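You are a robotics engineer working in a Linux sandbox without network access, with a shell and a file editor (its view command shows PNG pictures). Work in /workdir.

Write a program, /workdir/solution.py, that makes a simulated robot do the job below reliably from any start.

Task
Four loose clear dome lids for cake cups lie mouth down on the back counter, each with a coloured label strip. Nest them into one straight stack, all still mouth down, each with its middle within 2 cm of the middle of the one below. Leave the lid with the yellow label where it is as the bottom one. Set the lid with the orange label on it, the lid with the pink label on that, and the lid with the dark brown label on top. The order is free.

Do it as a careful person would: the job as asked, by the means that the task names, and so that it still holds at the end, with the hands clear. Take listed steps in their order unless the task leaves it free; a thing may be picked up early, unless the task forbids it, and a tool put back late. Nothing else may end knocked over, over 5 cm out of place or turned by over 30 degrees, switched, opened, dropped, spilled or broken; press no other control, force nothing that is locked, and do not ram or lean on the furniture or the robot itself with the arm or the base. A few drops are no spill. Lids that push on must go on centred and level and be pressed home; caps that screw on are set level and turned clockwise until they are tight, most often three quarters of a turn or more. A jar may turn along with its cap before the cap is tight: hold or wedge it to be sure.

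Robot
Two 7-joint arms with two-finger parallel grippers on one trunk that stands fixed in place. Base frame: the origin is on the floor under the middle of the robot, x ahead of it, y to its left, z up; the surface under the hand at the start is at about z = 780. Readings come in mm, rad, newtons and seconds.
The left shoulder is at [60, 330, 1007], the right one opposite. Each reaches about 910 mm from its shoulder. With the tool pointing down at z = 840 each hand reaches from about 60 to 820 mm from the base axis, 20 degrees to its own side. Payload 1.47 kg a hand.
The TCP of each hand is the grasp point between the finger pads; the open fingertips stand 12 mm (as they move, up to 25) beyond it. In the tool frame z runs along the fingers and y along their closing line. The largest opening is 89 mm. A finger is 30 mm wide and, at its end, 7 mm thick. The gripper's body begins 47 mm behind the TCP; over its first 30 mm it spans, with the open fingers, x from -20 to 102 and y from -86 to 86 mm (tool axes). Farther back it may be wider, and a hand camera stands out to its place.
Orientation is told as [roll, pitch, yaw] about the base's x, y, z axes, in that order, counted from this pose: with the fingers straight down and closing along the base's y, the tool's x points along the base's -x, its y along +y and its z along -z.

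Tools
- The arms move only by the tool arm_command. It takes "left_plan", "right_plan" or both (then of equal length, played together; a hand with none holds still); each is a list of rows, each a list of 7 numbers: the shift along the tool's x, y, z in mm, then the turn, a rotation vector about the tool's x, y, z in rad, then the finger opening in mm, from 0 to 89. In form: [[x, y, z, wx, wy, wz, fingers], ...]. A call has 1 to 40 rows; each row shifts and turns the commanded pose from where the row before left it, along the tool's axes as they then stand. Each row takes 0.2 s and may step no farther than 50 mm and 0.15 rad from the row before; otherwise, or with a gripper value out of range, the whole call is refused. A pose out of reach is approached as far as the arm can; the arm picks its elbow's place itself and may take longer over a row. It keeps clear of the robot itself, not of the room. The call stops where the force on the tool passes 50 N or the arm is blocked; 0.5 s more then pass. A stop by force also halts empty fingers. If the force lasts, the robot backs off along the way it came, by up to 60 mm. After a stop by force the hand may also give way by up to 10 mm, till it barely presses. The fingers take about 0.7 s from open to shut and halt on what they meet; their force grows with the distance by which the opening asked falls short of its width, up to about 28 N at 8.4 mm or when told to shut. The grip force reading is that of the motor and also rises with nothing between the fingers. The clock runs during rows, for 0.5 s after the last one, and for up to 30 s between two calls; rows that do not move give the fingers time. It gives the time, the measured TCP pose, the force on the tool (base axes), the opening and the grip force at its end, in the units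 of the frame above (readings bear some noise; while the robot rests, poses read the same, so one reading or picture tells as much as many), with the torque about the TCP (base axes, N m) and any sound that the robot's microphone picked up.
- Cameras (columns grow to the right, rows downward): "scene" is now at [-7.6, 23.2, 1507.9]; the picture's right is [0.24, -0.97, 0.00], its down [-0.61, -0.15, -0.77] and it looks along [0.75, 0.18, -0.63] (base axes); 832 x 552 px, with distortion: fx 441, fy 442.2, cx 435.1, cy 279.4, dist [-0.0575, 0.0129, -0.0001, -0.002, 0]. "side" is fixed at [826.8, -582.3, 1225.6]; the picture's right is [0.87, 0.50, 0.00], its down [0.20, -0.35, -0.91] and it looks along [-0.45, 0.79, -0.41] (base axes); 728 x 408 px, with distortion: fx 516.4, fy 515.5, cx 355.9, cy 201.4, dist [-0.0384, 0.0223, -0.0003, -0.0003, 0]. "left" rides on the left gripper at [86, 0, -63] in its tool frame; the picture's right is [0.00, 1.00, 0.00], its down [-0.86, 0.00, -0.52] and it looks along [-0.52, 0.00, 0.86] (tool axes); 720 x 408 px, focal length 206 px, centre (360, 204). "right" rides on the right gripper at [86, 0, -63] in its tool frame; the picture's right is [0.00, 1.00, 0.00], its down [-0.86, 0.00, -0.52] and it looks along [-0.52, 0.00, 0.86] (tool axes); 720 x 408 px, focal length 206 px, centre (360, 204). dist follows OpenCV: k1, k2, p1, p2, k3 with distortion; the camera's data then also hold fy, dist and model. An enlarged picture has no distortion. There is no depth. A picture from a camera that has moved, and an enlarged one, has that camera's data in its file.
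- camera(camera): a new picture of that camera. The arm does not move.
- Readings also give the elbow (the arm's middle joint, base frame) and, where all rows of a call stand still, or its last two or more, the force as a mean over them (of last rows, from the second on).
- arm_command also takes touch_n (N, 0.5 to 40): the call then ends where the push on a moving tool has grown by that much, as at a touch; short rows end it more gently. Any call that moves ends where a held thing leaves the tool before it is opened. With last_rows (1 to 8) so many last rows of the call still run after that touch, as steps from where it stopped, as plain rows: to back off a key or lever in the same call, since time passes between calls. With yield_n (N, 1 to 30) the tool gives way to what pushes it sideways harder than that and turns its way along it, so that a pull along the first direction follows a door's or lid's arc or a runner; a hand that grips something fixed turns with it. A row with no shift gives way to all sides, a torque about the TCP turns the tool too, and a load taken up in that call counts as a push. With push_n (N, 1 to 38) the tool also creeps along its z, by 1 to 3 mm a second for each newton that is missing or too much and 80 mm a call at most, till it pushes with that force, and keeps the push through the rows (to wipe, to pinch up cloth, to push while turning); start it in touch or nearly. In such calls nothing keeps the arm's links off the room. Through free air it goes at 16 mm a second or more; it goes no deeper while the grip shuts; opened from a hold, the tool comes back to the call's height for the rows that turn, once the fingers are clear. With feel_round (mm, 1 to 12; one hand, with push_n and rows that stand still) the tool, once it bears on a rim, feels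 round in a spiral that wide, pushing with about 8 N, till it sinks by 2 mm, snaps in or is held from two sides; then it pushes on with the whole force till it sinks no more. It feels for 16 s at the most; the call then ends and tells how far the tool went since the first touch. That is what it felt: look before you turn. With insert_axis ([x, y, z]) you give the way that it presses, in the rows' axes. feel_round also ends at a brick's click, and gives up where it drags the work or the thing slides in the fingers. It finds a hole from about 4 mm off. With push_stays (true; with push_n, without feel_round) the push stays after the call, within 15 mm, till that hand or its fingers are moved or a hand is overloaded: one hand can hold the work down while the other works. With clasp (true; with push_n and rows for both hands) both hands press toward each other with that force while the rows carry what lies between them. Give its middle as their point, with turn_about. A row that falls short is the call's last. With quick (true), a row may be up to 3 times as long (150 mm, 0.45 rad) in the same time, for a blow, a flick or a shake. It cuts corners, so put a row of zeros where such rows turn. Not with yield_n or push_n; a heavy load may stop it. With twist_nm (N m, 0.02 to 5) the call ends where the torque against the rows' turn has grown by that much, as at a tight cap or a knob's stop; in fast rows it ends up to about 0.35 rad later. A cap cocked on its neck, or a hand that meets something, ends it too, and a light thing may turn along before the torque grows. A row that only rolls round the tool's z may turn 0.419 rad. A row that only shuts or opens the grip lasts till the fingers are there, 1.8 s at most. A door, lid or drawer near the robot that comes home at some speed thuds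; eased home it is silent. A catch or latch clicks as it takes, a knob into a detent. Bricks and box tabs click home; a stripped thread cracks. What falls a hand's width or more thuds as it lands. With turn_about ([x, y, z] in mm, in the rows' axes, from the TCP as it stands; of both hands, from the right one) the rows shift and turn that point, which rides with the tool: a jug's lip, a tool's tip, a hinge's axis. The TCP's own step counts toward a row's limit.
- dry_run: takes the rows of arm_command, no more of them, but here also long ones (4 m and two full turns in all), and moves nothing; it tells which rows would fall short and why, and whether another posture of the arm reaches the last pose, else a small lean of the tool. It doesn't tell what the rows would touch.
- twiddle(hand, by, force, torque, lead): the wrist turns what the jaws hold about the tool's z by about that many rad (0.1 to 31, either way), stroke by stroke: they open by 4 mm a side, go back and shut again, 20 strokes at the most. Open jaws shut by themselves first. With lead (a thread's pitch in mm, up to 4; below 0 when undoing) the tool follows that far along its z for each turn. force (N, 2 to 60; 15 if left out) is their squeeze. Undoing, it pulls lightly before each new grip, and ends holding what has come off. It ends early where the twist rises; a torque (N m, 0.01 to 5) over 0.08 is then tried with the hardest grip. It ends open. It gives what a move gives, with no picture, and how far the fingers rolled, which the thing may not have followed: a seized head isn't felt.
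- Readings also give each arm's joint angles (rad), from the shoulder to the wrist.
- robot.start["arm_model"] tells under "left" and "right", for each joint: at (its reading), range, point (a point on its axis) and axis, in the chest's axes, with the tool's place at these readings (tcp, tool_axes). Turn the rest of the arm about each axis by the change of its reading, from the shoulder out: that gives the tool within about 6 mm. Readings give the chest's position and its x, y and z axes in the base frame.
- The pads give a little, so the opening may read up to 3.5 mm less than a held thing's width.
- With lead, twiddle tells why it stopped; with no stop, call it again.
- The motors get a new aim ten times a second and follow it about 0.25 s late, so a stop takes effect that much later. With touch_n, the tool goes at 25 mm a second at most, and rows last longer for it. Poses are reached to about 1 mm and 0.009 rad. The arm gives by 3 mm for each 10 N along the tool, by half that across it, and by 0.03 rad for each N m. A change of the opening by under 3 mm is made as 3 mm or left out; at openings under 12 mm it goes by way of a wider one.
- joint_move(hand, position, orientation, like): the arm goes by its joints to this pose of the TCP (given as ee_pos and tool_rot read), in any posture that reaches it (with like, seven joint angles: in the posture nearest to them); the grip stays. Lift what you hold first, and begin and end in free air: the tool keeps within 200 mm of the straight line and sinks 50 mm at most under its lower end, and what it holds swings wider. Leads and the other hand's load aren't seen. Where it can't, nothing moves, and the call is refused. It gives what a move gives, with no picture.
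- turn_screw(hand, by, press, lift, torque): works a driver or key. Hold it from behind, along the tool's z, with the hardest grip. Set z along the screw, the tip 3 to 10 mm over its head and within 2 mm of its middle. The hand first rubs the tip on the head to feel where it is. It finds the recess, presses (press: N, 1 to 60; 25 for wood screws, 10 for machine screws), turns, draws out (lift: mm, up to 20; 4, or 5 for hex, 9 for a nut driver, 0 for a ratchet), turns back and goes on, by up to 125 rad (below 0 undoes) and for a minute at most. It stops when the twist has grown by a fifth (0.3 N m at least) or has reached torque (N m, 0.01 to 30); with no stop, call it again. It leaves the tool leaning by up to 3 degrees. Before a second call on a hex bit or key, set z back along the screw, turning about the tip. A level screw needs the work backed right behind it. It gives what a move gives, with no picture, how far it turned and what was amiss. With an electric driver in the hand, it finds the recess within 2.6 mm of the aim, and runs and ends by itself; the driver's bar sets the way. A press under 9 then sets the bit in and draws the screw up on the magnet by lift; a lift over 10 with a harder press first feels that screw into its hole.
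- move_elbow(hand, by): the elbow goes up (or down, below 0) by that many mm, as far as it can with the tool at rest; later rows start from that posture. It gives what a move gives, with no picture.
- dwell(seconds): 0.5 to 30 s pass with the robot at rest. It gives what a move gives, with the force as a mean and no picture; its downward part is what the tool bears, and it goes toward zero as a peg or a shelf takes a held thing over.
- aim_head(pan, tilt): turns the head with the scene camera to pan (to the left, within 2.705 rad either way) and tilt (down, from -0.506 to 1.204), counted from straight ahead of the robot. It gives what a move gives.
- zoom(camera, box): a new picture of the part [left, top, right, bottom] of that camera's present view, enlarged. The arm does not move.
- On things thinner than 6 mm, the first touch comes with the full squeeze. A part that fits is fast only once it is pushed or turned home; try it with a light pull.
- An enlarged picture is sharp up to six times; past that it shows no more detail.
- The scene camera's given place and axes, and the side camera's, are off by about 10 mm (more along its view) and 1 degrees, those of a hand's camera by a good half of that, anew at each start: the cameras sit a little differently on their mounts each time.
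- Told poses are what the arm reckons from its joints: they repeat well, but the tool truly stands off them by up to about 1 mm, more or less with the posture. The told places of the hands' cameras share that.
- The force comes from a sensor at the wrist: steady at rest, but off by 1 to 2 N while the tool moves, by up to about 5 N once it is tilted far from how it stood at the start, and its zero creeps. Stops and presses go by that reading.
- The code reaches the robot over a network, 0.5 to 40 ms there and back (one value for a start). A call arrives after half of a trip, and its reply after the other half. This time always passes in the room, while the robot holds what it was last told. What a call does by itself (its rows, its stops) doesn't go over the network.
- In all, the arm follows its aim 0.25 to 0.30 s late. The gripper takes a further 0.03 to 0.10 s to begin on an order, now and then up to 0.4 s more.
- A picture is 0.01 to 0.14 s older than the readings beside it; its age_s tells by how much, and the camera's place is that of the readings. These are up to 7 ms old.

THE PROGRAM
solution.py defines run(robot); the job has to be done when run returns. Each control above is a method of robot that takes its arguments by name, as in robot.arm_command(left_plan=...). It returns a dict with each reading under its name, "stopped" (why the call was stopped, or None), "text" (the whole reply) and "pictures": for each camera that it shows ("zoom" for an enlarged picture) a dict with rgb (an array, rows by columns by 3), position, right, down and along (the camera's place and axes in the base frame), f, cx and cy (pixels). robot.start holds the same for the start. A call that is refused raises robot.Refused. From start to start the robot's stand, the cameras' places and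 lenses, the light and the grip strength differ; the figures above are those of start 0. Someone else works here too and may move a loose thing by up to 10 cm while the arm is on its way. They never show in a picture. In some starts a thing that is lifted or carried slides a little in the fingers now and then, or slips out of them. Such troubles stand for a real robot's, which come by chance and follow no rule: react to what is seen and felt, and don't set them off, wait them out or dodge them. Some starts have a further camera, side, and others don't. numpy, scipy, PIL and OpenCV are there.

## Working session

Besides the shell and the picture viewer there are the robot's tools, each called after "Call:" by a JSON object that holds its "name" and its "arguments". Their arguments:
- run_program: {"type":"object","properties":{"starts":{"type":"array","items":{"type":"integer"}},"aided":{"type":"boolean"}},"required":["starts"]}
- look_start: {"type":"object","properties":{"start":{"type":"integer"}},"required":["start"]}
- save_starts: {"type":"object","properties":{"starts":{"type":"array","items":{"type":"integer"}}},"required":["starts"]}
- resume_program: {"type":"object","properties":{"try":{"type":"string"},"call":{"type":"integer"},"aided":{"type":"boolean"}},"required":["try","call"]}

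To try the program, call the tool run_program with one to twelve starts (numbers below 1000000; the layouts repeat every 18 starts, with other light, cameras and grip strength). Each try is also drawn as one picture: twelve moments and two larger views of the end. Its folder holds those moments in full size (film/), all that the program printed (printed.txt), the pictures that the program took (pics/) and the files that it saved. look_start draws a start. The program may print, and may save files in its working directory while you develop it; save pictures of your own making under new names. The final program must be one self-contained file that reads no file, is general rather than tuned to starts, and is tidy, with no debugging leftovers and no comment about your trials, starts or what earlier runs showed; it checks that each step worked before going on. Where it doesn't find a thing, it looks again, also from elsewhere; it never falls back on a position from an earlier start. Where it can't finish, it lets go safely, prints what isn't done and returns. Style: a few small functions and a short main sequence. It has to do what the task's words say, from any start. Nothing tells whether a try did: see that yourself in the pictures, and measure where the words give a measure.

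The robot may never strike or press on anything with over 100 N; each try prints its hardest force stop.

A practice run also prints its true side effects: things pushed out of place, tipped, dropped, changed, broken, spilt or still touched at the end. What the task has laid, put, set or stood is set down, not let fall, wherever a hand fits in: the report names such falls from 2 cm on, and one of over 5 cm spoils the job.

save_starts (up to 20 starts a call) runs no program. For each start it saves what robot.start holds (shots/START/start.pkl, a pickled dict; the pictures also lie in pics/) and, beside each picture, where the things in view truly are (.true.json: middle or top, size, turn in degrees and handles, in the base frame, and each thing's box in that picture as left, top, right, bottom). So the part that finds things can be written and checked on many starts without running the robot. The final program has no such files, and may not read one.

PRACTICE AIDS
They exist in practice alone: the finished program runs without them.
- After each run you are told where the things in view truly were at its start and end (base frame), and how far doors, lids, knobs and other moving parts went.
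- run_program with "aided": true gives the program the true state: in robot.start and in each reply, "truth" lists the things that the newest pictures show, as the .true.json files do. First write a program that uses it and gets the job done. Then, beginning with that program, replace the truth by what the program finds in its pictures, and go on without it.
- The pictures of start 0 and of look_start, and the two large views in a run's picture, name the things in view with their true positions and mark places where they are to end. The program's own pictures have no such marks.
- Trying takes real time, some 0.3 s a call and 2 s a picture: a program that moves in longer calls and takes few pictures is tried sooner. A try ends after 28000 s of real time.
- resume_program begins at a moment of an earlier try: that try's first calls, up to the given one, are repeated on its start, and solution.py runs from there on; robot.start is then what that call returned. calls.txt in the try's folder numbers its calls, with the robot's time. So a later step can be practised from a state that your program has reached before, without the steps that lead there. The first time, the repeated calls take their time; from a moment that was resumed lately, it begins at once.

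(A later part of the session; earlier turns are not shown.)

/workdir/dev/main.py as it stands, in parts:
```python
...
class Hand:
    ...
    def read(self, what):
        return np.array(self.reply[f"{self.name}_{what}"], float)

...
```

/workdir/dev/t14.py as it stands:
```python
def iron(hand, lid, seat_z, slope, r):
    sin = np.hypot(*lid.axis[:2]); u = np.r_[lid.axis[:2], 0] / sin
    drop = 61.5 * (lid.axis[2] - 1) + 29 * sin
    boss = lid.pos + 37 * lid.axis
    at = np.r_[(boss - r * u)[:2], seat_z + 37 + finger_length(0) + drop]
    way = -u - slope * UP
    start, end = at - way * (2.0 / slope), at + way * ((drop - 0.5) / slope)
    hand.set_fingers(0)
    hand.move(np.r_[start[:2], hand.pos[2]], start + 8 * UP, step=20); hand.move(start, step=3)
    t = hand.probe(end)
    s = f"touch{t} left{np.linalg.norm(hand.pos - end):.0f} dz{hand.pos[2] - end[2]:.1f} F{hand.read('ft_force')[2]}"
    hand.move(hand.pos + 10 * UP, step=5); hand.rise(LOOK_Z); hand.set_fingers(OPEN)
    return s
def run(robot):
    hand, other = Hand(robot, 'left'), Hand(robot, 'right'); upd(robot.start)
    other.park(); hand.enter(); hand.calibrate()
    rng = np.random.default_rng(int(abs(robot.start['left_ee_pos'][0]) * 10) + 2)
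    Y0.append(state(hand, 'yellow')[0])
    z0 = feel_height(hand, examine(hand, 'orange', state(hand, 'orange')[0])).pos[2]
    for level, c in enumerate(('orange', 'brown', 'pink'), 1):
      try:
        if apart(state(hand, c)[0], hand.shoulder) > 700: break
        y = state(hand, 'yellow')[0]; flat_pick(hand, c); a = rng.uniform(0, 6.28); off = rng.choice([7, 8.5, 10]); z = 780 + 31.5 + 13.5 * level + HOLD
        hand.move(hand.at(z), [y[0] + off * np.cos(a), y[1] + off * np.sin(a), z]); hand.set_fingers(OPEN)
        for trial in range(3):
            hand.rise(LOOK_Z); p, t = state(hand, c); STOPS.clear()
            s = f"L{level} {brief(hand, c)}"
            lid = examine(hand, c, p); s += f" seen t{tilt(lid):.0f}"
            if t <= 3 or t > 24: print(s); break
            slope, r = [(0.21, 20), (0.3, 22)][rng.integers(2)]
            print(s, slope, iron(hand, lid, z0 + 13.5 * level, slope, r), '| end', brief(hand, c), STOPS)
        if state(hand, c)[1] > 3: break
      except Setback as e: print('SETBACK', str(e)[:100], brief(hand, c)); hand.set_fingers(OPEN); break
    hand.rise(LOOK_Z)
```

Call:
{"name": "run_program", "arguments": {"starts": [0,2,6,7,8,12], "aided": true}}

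```text
start 0: the program ran to its end; ended at 47 s after 47 calls; force stops 0; side effects: none; picture: runs/021_start0/film.png
truly, at the start (base frame, mm): carrot dome lid middle [538.0, 284.0, 798.0], turned -88.0 degrees; confetti dome lid middle [546.0, 84.0, 798.0], turned -88.0 degrees; strawberries and cream dome lid middle [553.0, -116.0, 798.0], turned -88.0 degrees; smores dome lid middle [692.0, 190.0, 798.0], turned -88.0 degrees; top back counter drawer middle [624.0, 418.0, 674.0], slid to 0.0 (shut 0.0, open 475.0)
truly, at the end (base frame, mm): carrot dome lid middle [546.0, 84.0, 812.0], turned -88.0 degrees; confetti dome lid middle [546.0, 83.0, 798.0], turned -88.0 degrees; strawberries and cream dome lid middle [553.0, -116.0, 798.0], turned -88.0 degrees; smores dome lid middle [526.0, 98.0, 826.0], turned -103.0 degrees; top back counter drawer middle [624.0, 418.0, 674.0], slid to 0.0 (shut 0.0, open 475.0); dotted jumbo gift mug middle [904.0, 46.0, 948.0], turned -98.0 degrees; dotted jumbo gift mug middle [888.0, 286.0, 948.0], turned -123.0 degrees; teacher gift box middle [766.0, -489.0, 842.0], turned -88.0 degrees
truly, parts that move: top back counter drawer slides from 0 (shut) to 475 (open) mm: 0 at the start, 0 to 0 on the way, 0 at the end; upper middle back counter drawer slides from 0 (shut) to 475 (open) mm: 0 at the start, 0 to 0 on the way, 0 at the end; lower middle back counter drawer slides from 0 (shut) to 475 (open) mm: 0 at the start, 0 to 0 on the way, 0 at the end; left gift cupboard door turns from 0 (shut) to 94 (open) degrees: 0 at the start, 0 to 0 on the way, 0 at the end
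L1 rel[-1  7 16] t8 Y[ 0 -2] seen t7 0.3 touchFalse left1 dz0.2 F0.2 | end rel[ 0  0 14] t0 Y[ 0 -1] []
L1 rel[ 0  0 14] t0 Y[ 0 -1] seen t2
L2 rel[-20  15  28] t30 Y[ 0 -1] seen t30

start 2: the program ran to its end; ended at 67 s after 57 calls; force stops 0; side effects: none; picture: runs/021_start2/film.png
truly, at the start (base frame, mm): carrot dome lid middle [506.0, 225.0, 798.0], turned -87.0 degrees; confetti dome lid middle [516.0, 26.0, 798.0], turned -87.0 degrees; strawberries and cream dome lid middle [525.0, -174.0, 798.0], turned -87.0 degrees; smores dome lid middle [661.0, 133.0, 798.0], turned -87.0 degrees; top back counter drawer middle [590.0, 360.0, 674.0], slid to 0.0 (shut 0.0, open 475.0)
truly, at the end (base frame, mm): carrot dome lid middle [516.0, 28.0, 812.0], turned -87.0 degrees; confetti dome lid middle [516.0, 28.0, 798.0], turned -87.0 degrees; strawberries and cream dome lid middle [516.0, 27.0, 839.0], turned -87.0 degrees; smores dome lid middle [516.0, 27.0, 826.0], turned -87.0 degrees; dotted jumbo gift mug middle [874.0, -8.0, 948.0], turned -97.0 degrees; top back counter drawer middle [590.0, 360.0, 674.0], slid to 0.0 (shut 0.0, open 475.0); dotted jumbo gift mug middle [855.0, 232.0, 948.0], turned -122.0 degrees; teacher gift box middle [744.0, -545.0, 842.0], turned -87.0 degrees
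truly, parts that move: top back counter drawer slides from 0 (shut) to 475 (open) mm: 0 at the start, 0 to 0 on the way, 0 at the end; upper middle back counter drawer slides from 0 (shut) to 475 (open) mm: 0 at the start, 0 to 0 on the way, 0 at the end; lower middle back counter drawer slides from 0 (shut) to 475 (open) mm: 0 at the start, 0 to 0 on the way, 0 at the end; left gift cupboard door turns from 0 (shut) to 94 (open) degrees: 0 at the start, 0 to 0 on the way, 0 at the end
L1 rel[ 1 -5 16] t7 Y[0 1] seen t8 0.3 touchFalse left1 dz0.5 F-0.3 | end rel[ 0  0 14] t0 Y[0 1] []
L1 rel[ 0  0 14] t0 Y[0 1] seen t3
L2 rel[ 0 -1 28] t1 Y[0 1] seen t3
L3 rel[ 0 -2 42] t1 Y[0 2] seen t3

start 6: the program ran to its end; ended at 52 s after 47 calls; force stops 0; side effects: none; picture: runs/021_start6/film.png
truly, at the start (base frame, mm): carrot dome lid middle [553.0, 274.0, 798.0], turned -88.0 degrees; confetti dome lid middle [559.0, 74.0, 798.0], turned -88.0 degrees; strawberries and cream dome lid middle [565.0, -126.0, 798.0], turned -88.0 degrees; smores dome lid middle [706.0, 178.0, 798.0], turned -88.0 degrees; top back counter drawer middle [639.0, 407.0, 674.0], slid to 0.0 (shut 0.0, open 475.0); dotted jumbo gift mug middle [902.0, 274.0, 948.0], turned -123.0 degrees
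truly, at the end (base frame, mm): carrot dome lid middle [559.0, 75.0, 812.0], turned -89.0 degrees; confetti dome lid middle [559.0, 75.0, 798.0], turned -89.0 degrees; strawberries and cream dome lid middle [565.0, -126.0, 798.0], turned -88.0 degrees; smores dome lid middle [587.0, 76.0, 826.0], turned -85.0 degrees; dotted jumbo gift mug middle [917.0, 34.0, 948.0], turned -98.0 degrees; dotted jumbo gift mug middle [902.0, 274.0, 948.0], turned -123.0 degrees; top back counter drawer middle [639.0, 407.0, 674.0], slid to 0.0 (shut 0.0, open 475.0); teacher gift box middle [776.0, -501.0, 842.0], turned -88.0 degrees
truly, parts that move: top back counter drawer slides from 0 (shut) to 475 (open) mm: 0 at the start, 0 to 0 on the way, 0 at the end; upper middle back counter drawer slides from 0 (shut) to 475 (open) mm: 0 at the start, 0 to 0 on the way, 0 at the end; lower middle back counter drawer slides from 0 (shut) to 475 (open) mm: 0 at the start, 0 to 0 on the way, 0 at the end
L1 rel[ 1 -6 16] t8 Y[0 1] seen t8 0.21 touchFalse left1 dz0.6 F-0.3 | end rel[ 0  0 14] t0 Y[0 1] []
L1 rel[ 0  0 14] t0 Y[0 1] seen t2
L2 rel[28  1 28] t33 Y[0 1] seen t28

start 7: the program ran to its end; ended at 60 s after 54 calls; force stops 0; side effects: none; picture: runs/021_start7/film.png
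truly, at the start (base frame, mm): carrot dome lid middle [472.0, 223.0, 798.0], turned -85.0 degrees; confetti dome lid middle [491.0, 23.0, 798.0], turned -85.0 degrees; strawberries and cream dome lid middle [510.0, -176.0, 798.0], turned -85.0 degrees; smores dome lid middle [631.0, 137.0, 798.0], turned -85.0 degrees; top back counter drawer middle [550.0, 361.0, 674.0], slid to 0.0 (shut 0.0, open 475.0); dotted jumbo gift mug middle [821.0, 245.0, 948.0], turned -120.0 degrees
truly, at the end (base frame, mm): carrot dome lid middle [501.0, 30.0, 814.0], turned -90.0 degrees; confetti dome lid middle [492.0, 23.0, 798.0], turned -85.0 degrees; strawberries and cream dome lid middle [510.0, -176.0, 798.0], turned -85.0 degrees; smores dome lid middle [631.0, 137.0, 798.0], turned -85.0 degrees; dotted jumbo gift mug middle [851.0, 6.0, 948.0], turned -95.0 degrees; dotted jumbo gift mug middle [821.0, 245.0, 948.0], turned -120.0 degrees; top back counter drawer middle [550.0, 361.0, 674.0], slid to 0.0 (shut 0.0, open 475.0); teacher gift box middle [744.0, -536.0, 842.0], turned -85.0 degrees
truly, parts that move: top back counter drawer slides from 0 (shut) to 475 (open) mm: 0 at the start, 0 to 0 on the way, 0 at the end; upper middle back counter drawer slides from 0 (shut) to 475 (open) mm: 0 at the start, 0 to 0 on the way, 0 at the end; lower middle back counter drawer slides from 0 (shut) to 475 (open) mm: 0 at the start, 0 to 0 on the way, 0 at the end
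L1 rel[10  6 17] t14 Y[-1  0] seen t18 0.3 touchTrue left26 dz7.7 F0.5 | end rel[ 9  6 16] t13 Y[0 0] []
L1 rel[ 9  6 16] t13 Y[0 0] seen t17 0.3 touchTrue left25 dz7.7 F2.6 | end rel[ 9  7 16] t13 Y[0 0] []
L1 rel[ 9  7 16] t13 Y[0 0] seen t17 0.3 touchTrue left26 dz7.7 F0.4 | end rel[ 9  7 16] t14 Y[1 0] []

start 8: the program ran to its end; ended at 79 s after 76 calls; force stops 0; side effects: none; picture: runs/021_start8/film.png
truly, at the start (base frame, mm): carrot dome lid middle [492.0, 242.0, 798.0], turned -89.0 degrees; confetti dome lid middle [497.0, 42.0, 798.0], turned -89.0 degrees; strawberries and cream dome lid middle [501.0, -158.0, 798.0], turned -89.0 degrees; smores dome lid middle [645.0, 146.0, 798.0], turned -89.0 degrees; dotted jumbo gift mug middle [870.0, -255.0, 948.0], turned -69.0 degrees
truly, at the end (base frame, mm): carrot dome lid middle [496.0, 43.0, 812.0], turned -88.0 degrees; confetti dome lid middle [496.0, 43.0, 798.0], turned -88.0 degrees; strawberries and cream dome lid middle [501.0, -158.0, 798.0], turned -89.0 degrees; smores dome lid middle [491.0, 47.0, 827.0], turned -91.0 degrees; dotted jumbo gift mug middle [855.0, -1.0, 948.0], turned -99.0 degrees; teacher gift box middle [709.0, -534.0, 842.0], turned -89.0 degrees; top back counter drawer middle [580.0, 375.0, 674.0], slid to 0.0 (shut 0.0, open 475.0); dotted jumbo gift mug middle [842.0, 240.0, 948.0], turned -124.0 degrees
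truly, parts that move: top back counter drawer slides from 0 (shut) to 475 (open) mm: 0 at the start, 0 to 0 on the way, 0 at the end; upper middle back counter drawer slides from 0 (shut) to 475 (open) mm: 0 at the start, 0 to 0 on the way, 0 at the end; lower middle back counter drawer slides from 0 (shut) to 475 (open) mm: 0 at the start, 0 to 0 on the way, 0 at the end
L1 rel[ 1 -5 16] t8 Y[0 0] seen t8 0.21 touchFalse left1 dz0.6 F0.1 | end rel[ 0  0 14] t0 Y[0 0] []
L1 rel[ 0  0 14] t0 Y[0 0] seen t2
L2 rel[-16   4  31] t20 Y[0 1] seen t20 0.21 touchTrue left36 dz8.3 F0.4 | end rel[-13   4  30] t16 Y[0 1] []
L2 rel[-13   4  30] t16 Y[0 1] seen t16 0.3 touchTrue left25 dz8.6 F1.8 | end rel[-11   4  30] t15 Y[-1  1] []
L2 rel[-11   4  30] t15 Y[-1  1] seen t14 0.21 touchTrue left31 dz6.8 F0.3 | end rel[-5  4 29] t9 Y[-1  1] []

start 12: the program ran to its end; ended at 72 s after 68 calls; force stops 0; side effects: none; picture: runs/021_start12/film.png
truly, at the start (base frame, mm): carrot dome lid middle [506.0, 224.0, 798.0], turned -88.0 degrees; confetti dome lid middle [514.0, 24.0, 798.0], turned -88.0 degrees; strawberries and cream dome lid middle [523.0, -175.0, 798.0], turned -88.0 degrees; smores dome lid middle [660.0, 131.0, 798.0], turned -88.0 degrees
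truly, at the end (base frame, mm): carrot dome lid middle [514.0, 24.0, 812.0], turned -88.0 degrees; confetti dome lid middle [514.0, 24.0, 798.0], turned -88.0 degrees; strawberries and cream dome lid middle [514.0, 24.0, 839.0], turned -88.0 degrees; smores dome lid middle [514.0, 24.0, 825.0], turned -88.0 degrees; dotted jumbo gift mug middle [873.0, -12.0, 948.0], turned -98.0 degrees; top back counter drawer middle [591.0, 359.0, 674.0], slid to 0.0 (shut 0.0, open 475.0); dotted jumbo gift mug middle [855.0, 229.0, 948.0], turned -123.0 degrees; teacher gift box middle [738.0, -548.0, 842.0], turned -88.0 degrees
truly, parts that move: top back counter drawer slides from 0 (shut) to 475 (open) mm: 0 at the start, 0 to 0 on the way, 0 at the end; upper middle back counter drawer slides from 0 (shut) to 475 (open) mm: 0 at the start, 0 to 0 on the way, 0 at the end; lower middle back counter drawer slides from 0 (shut) to 475 (open) mm: 0 at the start, 0 to 0 on the way, 0 at the end; left gift cupboard door turns from 0 (shut) to 94 (open) degrees: 0 at the start, 0 to 0 on the way, 0 at the end
L1 rel[ 1 -6 16] t8 Y[0 0] seen t8 0.21 touchFalse left1 dz0.9 F0.6 | end rel[ 0  0 14] t0 Y[0 1] []
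L1 rel[ 0  0 14] t0 Y[0 1] seen t3
L2 rel[ 0  1 28] t1 Y[0 0] seen t2
L3 rel[ 1 -7 43] t9 Y[0 0] seen t9 0.3 touchFalse left1 dz0.5 F0.4 | end rel[ 0  0 41] t1 Y[0 0] []
L3 rel[ 0  0 41] t1 Y[0 0] seen t2
```

```bash
cd /workdir && python3 - <<'E'
s=open('dev/t14.py').read()
s=s.replace("drop = 61.5 * (lid.axis[2] - 1) + 29 * sin","drop = 2.3 + 29 * sin").replace("[(0.21, 20), (0.3, 22)]","[(0.25, 20), (0.36, 22)]")
s=s.replace("off = rng.choice([7, 8.5, 10])","off = rng.choice([11, 13, 16]) if level == 1 else rng.choice([7.5, 9])").replace("* 10) + 2)","* 10) + 3)")
open('dev/t14.py','w').write(s)
E
cat dev/main.py dev/tlib.py dev/t14.py > solution.py
```

```text
(no output)
```

Call:
{"name": "run_program", "arguments": {"starts": [0,2,6,7,8,12,13,15], "aided": true}}

```text
start 0: the program ran to its end; ended at 61 s after 54 calls; force stops 0; side effects: none; picture: runs/022_start0/film.png
truly, at the start (base frame, mm): carrot dome lid middle [538.0, 284.0, 798.0], turned -88.0 degrees; confetti dome lid middle [546.0, 84.0, 798.0], turned -88.0 degrees; strawberries and cream dome lid middle [553.0, -116.0, 798.0], turned -88.0 degrees; smores dome lid middle [692.0, 190.0, 798.0], turned -88.0 degrees; top back counter drawer middle [624.0, 418.0, 674.0], slid to 0.0 (shut 0.0, open 475.0)
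truly, at the end (base frame, mm): carrot dome lid middle [537.0, 100.0, 817.0], turned -86.0 degrees; confetti dome lid middle [547.0, 82.0, 798.0], turned -88.0 degrees; strawberries and cream dome lid middle [553.0, -116.0, 798.0], turned -88.0 degrees; smores dome lid middle [692.0, 190.0, 798.0], turned -88.0 degrees; dotted jumbo gift mug middle [904.0, 46.0, 948.0], turned -98.0 degrees; top back counter drawer middle [624.0, 418.0, 674.0], slid to 0.0 (shut 0.0, open 475.0); dotted jumbo gift mug middle [888.0, 286.0, 948.0], turned -123.0 degrees; teacher gift box middle [766.0, -489.0, 842.0], turned -88.0 degrees
truly, parts that move: top back counter drawer slides from 0 (shut) to 475 (open) mm: 0 at the start, 0 to 0 on the way, 0 at the end; upper middle back counter drawer slides from 0 (shut) to 475 (open) mm: 0 at the start, 0 to 0 on the way, 0 at the end; lower middle back counter drawer slides from 0 (shut) to 475 (open) mm: 0 at the start, 0 to 0 on the way, 0 at the end
L1 rel[-10  19  19] t23 Y[ 0 -1] seen t22 0.25 touchTrue left54 dz13.3 F0.1 | end rel[-10  18  19] t23 Y[ 0 -1] []
L1 rel[-10  18  19] t23 Y[ 0 -1] seen t22 0.25 touchTrue left52 dz13.4 F-0.4 | end rel[-11  18  19] t23 Y[ 1 -2] []
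L1 rel[-11  18  19] t23 Y[ 1 -2] seen t22 0.25 touchTrue left55 dz13.5 F0.0 | end rel[-10  18  19] t23 Y[ 1 -2] []

start 2: the program ran to its end; ended at 119 s after 86 calls; force stops 0; side effects: none; picture: runs/022_start2/film.png
truly, at the start (base frame, mm): carrot dome lid middle [506.0, 225.0, 798.0], turned -87.0 degrees; confetti dome lid middle [516.0, 26.0, 798.0], turned -87.0 degrees; strawberries and cream dome lid middle [525.0, -174.0, 798.0], turned -87.0 degrees; smores dome lid middle [661.0, 133.0, 798.0], turned -87.0 degrees; top back counter drawer middle [590.0, 360.0, 674.0], slid to 0.0 (shut 0.0, open 475.0)
truly, at the end (base frame, mm): carrot dome lid middle [515.0, 25.0, 812.0], turned -88.0 degrees; confetti dome lid middle [515.0, 25.0, 798.0], turned -88.0 degrees; strawberries and cream dome lid middle [501.0, 32.0, 829.0], turned -83.0 degrees; smores dome lid middle [660.0, 132.0, 798.0], turned -87.0 degrees; dotted jumbo gift mug middle [874.0, -8.0, 948.0], turned -97.0 degrees; dotted jumbo gift mug middle [855.0, 232.0, 948.0], turned -122.0 degrees; top back counter drawer middle [590.0, 360.0, 674.0], slid to 0.0 (shut 0.0, open 475.0); teacher gift box middle [744.0, -545.0, 842.0], turned -87.0 degrees; dotted jumbo gift mug middle [896.0, -261.0, 948.0], turned -67.0 degrees
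truly, parts that move: top back counter drawer slides from 0 (shut) to 475 (open) mm: 0 at the start, 0 to 0 on the way, 0 at the end; upper middle back counter drawer slides from 0 (shut) to 475 (open) mm: 0 at the start, 0 to 0 on the way, 0 at the end; lower middle back counter drawer slides from 0 (shut) to 475 (open) mm: 0 at the start, 0 to 0 on the way, 0 at the end; left gift cupboard door turns from 0 (shut) to 94 (open) degrees: 0 at the start, 0 to 0 on the way, 0 at the end
L1 rel[ 5 -4 16] t9 Y[ 0 -1] seen t12 0.36 touchFalse left2 dz-0.5 F0.0 | end rel[ 0  0 14] t0 Y[-1 -1] []
L1 rel[ 0  0 14] t0 Y[-1 -1] seen t2
L2 rel[145 107   0] t0 Y[-1 -1] seen t1
L3 rel[-14   7  31] t19 Y[-1 -1] seen t18 0.25 touchFalse left3 dz-1.7 F-0.5 | end rel[-14   7  31] t19 Y[-1 -1] []
L3 rel[-14   7  31] t19 Y[-1 -1] seen t18 0.25 touchFalse left3 dz-1.8 F-0.1 | end rel[-14   7  31] t19 Y[-1 -1] []
L3 rel[-14   7  31] t19 Y[-1 -1] seen t18 0.36 touchFalse left1 dz-0.1 F0.1 | end rel[-14   7  31] t19 Y[-1 -1] []

start 6: the program ran to its end; ended at 61 s after 54 calls; force stops 0; side effects: none; picture: runs/022_start6/film.png
truly, at the start (base frame, mm): carrot dome lid middle [553.0, 274.0, 798.0], turned -88.0 degrees; confetti dome lid middle [559.0, 74.0, 798.0], turned -88.0 degrees; strawberries and cream dome lid middle [565.0, -126.0, 798.0], turned -88.0 degrees; smores dome lid middle [706.0, 178.0, 798.0], turned -88.0 degrees; top back counter drawer middle [639.0, 407.0, 674.0], slid to 0.0 (shut 0.0, open 475.0); dotted jumbo gift mug middle [902.0, 274.0, 948.0], turned -123.0 degrees
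truly, at the end (base frame, mm): carrot dome lid middle [568.0, 90.0, 817.0], turned -97.0 degrees; confetti dome lid middle [557.0, 73.0, 798.0], turned -88.0 degrees; strawberries and cream dome lid middle [565.0, -126.0, 798.0], turned -88.0 degrees; smores dome lid middle [706.0, 178.0, 798.0], turned -88.0 degrees; dotted jumbo gift mug middle [917.0, 34.0, 948.0], turned -98.0 degrees; dotted jumbo gift mug middle [902.0, 274.0, 948.0], turned -123.0 degrees; top back counter drawer middle [639.0, 407.0, 674.0], slid to 0.0 (shut 0.0, open 475.0); teacher gift box middle [776.0, -501.0, 842.0], turned -88.0 degrees
truly, parts that move: top back counter drawer slides from 0 (shut) to 475 (open) mm: 0 at the start, 0 to 0 on the way, 0 at the end; upper middle back counter drawer slides from 0 (shut) to 475 (open) mm: 0 at the start, 0 to 0 on the way, 0 at the end; lower middle back counter drawer slides from 0 (shut) to 475 (open) mm: 0 at the start, 0 to 0 on the way, 0 at the end
L1 rel[12 18 19] t23 Y[-1  1] seen t24 0.36 touchTrue left40 dz13.9 F0.1 | end rel[11 18 19] t23 Y[-1  0] []
L1 rel[11 18 19] t23 Y[-1  0] seen t24 0.36 touchTrue left38 dz13.9 F0.8 | end rel[11 18 19] t23 Y[-2 -1] []
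L1 rel[11 18 19] t23 Y[-2 -1] seen t24 0.36 touchTrue left41 dz13.9 F0.4 | end rel[11 17 19] t23 Y[-2 -1] []

start 7: the program ran to its end; ended at 58 s after 54 calls; force stops 0; side effects: none; picture: runs/022_start7/film.png
truly, at the start (base frame, mm): carrot dome lid middle [472.0, 223.0, 798.0], turned -85.0 degrees; confetti dome lid middle [491.0, 23.0, 798.0], turned -85.0 degrees; strawberries and cream dome lid middle [510.0, -176.0, 798.0], turned -85.0 degrees; smores dome lid middle [631.0, 137.0, 798.0], turned -85.0 degrees; top back counter drawer middle [550.0, 361.0, 674.0], slid to 0.0 (shut 0.0, open 475.0); dotted jumbo gift mug middle [821.0, 245.0, 948.0], turned -120.0 degrees
truly, at the end (base frame, mm): carrot dome lid middle [473.0, 29.0, 817.0], turned -87.0 degrees; confetti dome lid middle [494.0, 22.0, 798.0], turned -84.0 degrees; strawberries and cream dome lid middle [510.0, -176.0, 798.0], turned -85.0 degrees; smores dome lid middle [631.0, 137.0, 798.0], turned -85.0 degrees; dotted jumbo gift mug middle [851.0, 6.0, 948.0], turned -95.0 degrees; top back counter drawer middle [550.0, 361.0, 674.0], slid to 0.0 (shut 0.0, open 475.0); dotted jumbo gift mug middle [821.0, 245.0, 948.0], turned -120.0 degrees; teacher gift box middle [744.0, -536.0, 842.0], turned -85.0 degrees
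truly, parts that move: top back counter drawer slides from 0 (shut) to 475 (open) mm: 0 at the start, 0 to 0 on the way, 0 at the end; upper middle back counter drawer slides from 0 (shut) to 475 (open) mm: 0 at the start, 0 to 0 on the way, 0 at the end; lower middle back counter drawer slides from 0 (shut) to 475 (open) mm: 0 at the start, 0 to 0 on the way, 0 at the end
L1 rel[-23   8  19] t23 Y[0 0] seen t23 0.25 touchTrue left55 dz13.9 F1.1 | end rel[-22   7  19] t23 Y[1 0] []
L1 rel[-22   7  19] t23 Y[1 0] seen t23 0.36 touchTrue left41 dz13.9 F0.3 | end rel[-22   7  19] t23 Y[2 0] []
L1 rel[-22   7  19] t23 Y[2 0] seen t23 0.36 touchTrue left38 dz13.9 F0.6 | end rel[-21   7  19] t23 Y[ 3 -1] []

start 8: the program ran to its end; ended at 107 s after 90 calls; force stops 0; side effects: none; picture: runs/022_start8/film.png
truly, at the start (base frame, mm): carrot dome lid middle [492.0, 242.0, 798.0], turned -89.0 degrees; confetti dome lid middle [497.0, 42.0, 798.0], turned -89.0 degrees; strawberries and cream dome lid middle [501.0, -158.0, 798.0], turned -89.0 degrees; smores dome lid middle [645.0, 146.0, 798.0], turned -89.0 degrees; dotted jumbo gift mug middle [870.0, -255.0, 948.0], turned -69.0 degrees
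truly, at the end (base frame, mm): carrot dome lid middle [498.0, 43.0, 812.0], turned -89.0 degrees; confetti dome lid middle [498.0, 43.0, 798.0], turned -89.0 degrees; strawberries and cream dome lid middle [498.0, 43.0, 839.0], turned -89.0 degrees; smores dome lid middle [498.0, 43.0, 825.0], turned -89.0 degrees; dotted jumbo gift mug middle [855.0, -1.0, 948.0], turned -99.0 degrees; top back counter drawer middle [580.0, 375.0, 674.0], slid to 0.0 (shut 0.0, open 475.0); teacher gift box middle [709.0, -534.0, 842.0], turned -89.0 degrees; dotted jumbo gift mug middle [842.0, 240.0, 948.0], turned -124.0 degrees
truly, parts that move: top back counter drawer slides from 0 (shut) to 475 (open) mm: 0 at the start, 0 to 0 on the way, 0 at the end; upper middle back counter drawer slides from 0 (shut) to 475 (open) mm: 0 at the start, 0 to 0 on the way, 0 at the end; lower middle back counter drawer slides from 0 (shut) to 475 (open) mm: 0 at the start, 0 to 0 on the way, 0 at the end; left gift cupboard door turns from 0 (shut) to 94 (open) degrees: 0 at the start, 0 to 0 on the way, 0 at the end
L1 rel[-6 13 17] t17 Y[1 0] seen t16 0.36 touchTrue left24 dz8.1 F-0.2 | end rel[-2 10 17] t12 Y[1 0] []
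L1 rel[-2 10 17] t12 Y[1 0] seen t11 0.36 touchFalse left1 dz-0.1 F-0.1 | end rel[ 0  0 14] t0 Y[1 1] []
L1 rel[ 0  0 14] t0 Y[1 1] seen t2
L2 rel[-1  6 29] t8 Y[1 1] seen t8 0.25 touchFalse left2 dz1.4 F0.2 | end rel[ 0  0 27] t0 Y[1 1] []
L2 rel[ 0  0 27] t0 Y[1 1] seen t3
L3 rel[ 0 -8 43] t9 Y[1 1] seen t7 0.25 touchFalse left1 dz1.2 F-0.2 | end rel[ 0  0 41] t0 Y[1 1] []
L3 rel[ 0  0 41] t0 Y[1 1] seen t1

start 12: the program ran to its end; ended at 57 s after 54 calls; force stops 0; side effects: none; picture: runs/022_start12/film.png
truly, at the start (base frame, mm): carrot dome lid middle [506.0, 224.0, 798.0], turned -88.0 degrees; confetti dome lid middle [514.0, 24.0, 798.0], turned -88.0 degrees; strawberries and cream dome lid middle [523.0, -175.0, 798.0], turned -88.0 degrees; smores dome lid middle [660.0, 131.0, 798.0], turned -88.0 degrees
truly, at the end (base frame, mm): carrot dome lid middle [497.0, 31.0, 817.0], turned -92.0 degrees; confetti dome lid middle [518.0, 23.0, 798.0], turned -88.0 degrees; strawberries and cream dome lid middle [523.0, -175.0, 798.0], turned -88.0 degrees; smores dome lid middle [660.0, 131.0, 798.0], turned -88.0 degrees; dotted jumbo gift mug middle [873.0, -12.0, 948.0], turned -98.0 degrees; top back counter drawer middle [591.0, 359.0, 674.0], slid to 0.0 (shut 0.0, open 475.0); dotted jumbo gift mug middle [855.0, 229.0, 948.0], turned -123.0 degrees; teacher gift box middle [738.0, -548.0, 842.0], turned -88.0 degrees
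truly, parts that move: top back counter drawer slides from 0 (shut) to 475 (open) mm: 0 at the start, 0 to 0 on the way, 0 at the end; upper middle back counter drawer slides from 0 (shut) to 475 (open) mm: 0 at the start, 0 to 0 on the way, 0 at the end; lower middle back counter drawer slides from 0 (shut) to 475 (open) mm: 0 at the start, 0 to 0 on the way, 0 at the end
L1 rel[-21   8  19] t23 Y[1 0] seen t22 0.25 touchTrue left56 dz14.3 F0.5 | end rel[-20   8  19] t23 Y[ 2 -1] []
L1 rel[-20   8  19] t23 Y[ 2 -1] seen t22 0.25 touchTrue left58 dz14.1 F0.2 | end rel[-20   8  19] t23 Y[ 2 -1] []
L1 rel[-20   8  19] t23 Y[ 2 -1] seen t22 0.36 touchTrue left38 dz13.8 F0.7 | end rel[-21   8  19] t23 Y[ 4 -1] []

start 13: the program ran to its end; ended at 25 s after 25 calls; force stops 0; side effects: none; picture: runs/022_start13/film.png
truly, at the start (base frame, mm): carrot dome lid middle [511.0, 234.0, 798.0], turned -91.0 degrees; confetti dome lid middle [508.0, 34.0, 798.0], turned -91.0 degrees; strawberries and cream dome lid middle [505.0, -165.0, 798.0], turned -91.0 degrees; smores dome lid middle [660.0, 132.0, 798.0], turned -91.0 degrees; top back counter drawer middle [603.0, 364.0, 674.0], slid to 0.0 (shut 0.0, open 475.0); dotted jumbo gift mug middle [860.0, 219.0, 948.0], turned -126.0 degrees; dotted jumbo gift mug middle [878.0, 384.0, 948.0], turned -76.0 degrees
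truly, at the end (base frame, mm): carrot dome lid middle [481.0, 45.0, 819.0], turned -94.0 degrees; confetti dome lid middle [511.0, 33.0, 798.0], turned -91.0 degrees; strawberries and cream dome lid middle [505.0, -165.0, 798.0], turned -91.0 degrees; smores dome lid middle [660.0, 132.0, 798.0], turned -91.0 degrees; teacher gift box middle [700.0, -550.0, 842.0], turned -91.0 degrees; top back counter drawer middle [603.0, 364.0, 674.0], slid to 0.0 (shut 0.0, open 475.0); dotted jumbo gift mug middle [864.0, -22.0, 948.0], turned -101.0 degrees; dotted jumbo gift mug middle [860.0, 219.0, 948.0], turned -126.0 degrees
truly, parts that move: top back counter drawer slides from 0 (shut) to 475 (open) mm: 0 at the start, 0 to 0 on the way, 0 at the end; upper middle back counter drawer slides from 0 (shut) to 475 (open) mm: 0 at the start, 0 to 0 on the way, 0 at the end; lower middle back counter drawer slides from 0 (shut) to 475 (open) mm: 0 at the start, 0 to 0 on the way, 0 at the end
L1 rel[-30  12  21] t25 Y[ 3 -1] seen t24

start 15: the program ran to its end; ended at 60 s after 54 calls; force stops 0; side effects: none; picture: runs/022_start15/film.png
truly, at the start (base frame, mm): carrot dome lid middle [564.0, 161.0, 798.0], turned -97.0 degrees; confetti dome lid middle [540.0, -37.0, 798.0], turned -97.0 degrees; strawberries and cream dome lid middle [517.0, -236.0, 798.0], turned -97.0 degrees; smores dome lid middle [701.0, 44.0, 798.0], turned -97.0 degrees; dotted jumbo gift mug middle [889.0, -129.0, 948.0], turned -107.0 degrees
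truly, at the end (base frame, mm): carrot dome lid middle [536.0, -46.0, 817.0], turned -96.0 degrees; confetti dome lid middle [547.0, -27.0, 798.0], turned -96.0 degrees; strawberries and cream dome lid middle [517.0, -236.0, 798.0], turned -97.0 degrees; smores dome lid middle [701.0, 44.0, 798.0], turned -97.0 degrees; dotted jumbo gift mug middle [889.0, -129.0, 948.0], turned -107.0 degrees; teacher gift box middle [672.0, -638.0, 842.0], turned -97.0 degrees; dotted jumbo gift mug middle [909.0, 111.0, 948.0], turned -132.0 degrees; top back counter drawer middle [669.0, 281.0, 674.0], slid to 0.0 (shut 0.0, open 475.0)
truly, parts that move: top back counter drawer slides from 0 (shut) to 475 (open) mm: 0 at the start, 0 to 0 on the way, 0 at the end; upper middle back counter drawer slides from 0 (shut) to 475 (open) mm: 0 at the start, 0 to 0 on the way, 0 at the end; lower middle back counter drawer slides from 0 (shut) to 475 (open) mm: 0 at the start, 0 to 0 on the way, 0 at the end
L1 rel[-12 -19  19] t23 Y[1 0] seen t23 0.25 touchTrue left52 dz13.4 F0.0 | end rel[-12 -17  19] t23 Y[2 1] []
L1 rel[-12 -17  19] t23 Y[2 1] seen t23 0.36 touchTrue left39 dz13.8 F0.2 | end rel[-11 -17  19] t23 Y[2 2] []
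L1 rel[-11 -17  19] t23 Y[2 2] seen t23 0.36 touchTrue left38 dz13.2 F-0.4 | end rel[-11 -19  19] t23 Y[ 7 10] []
```

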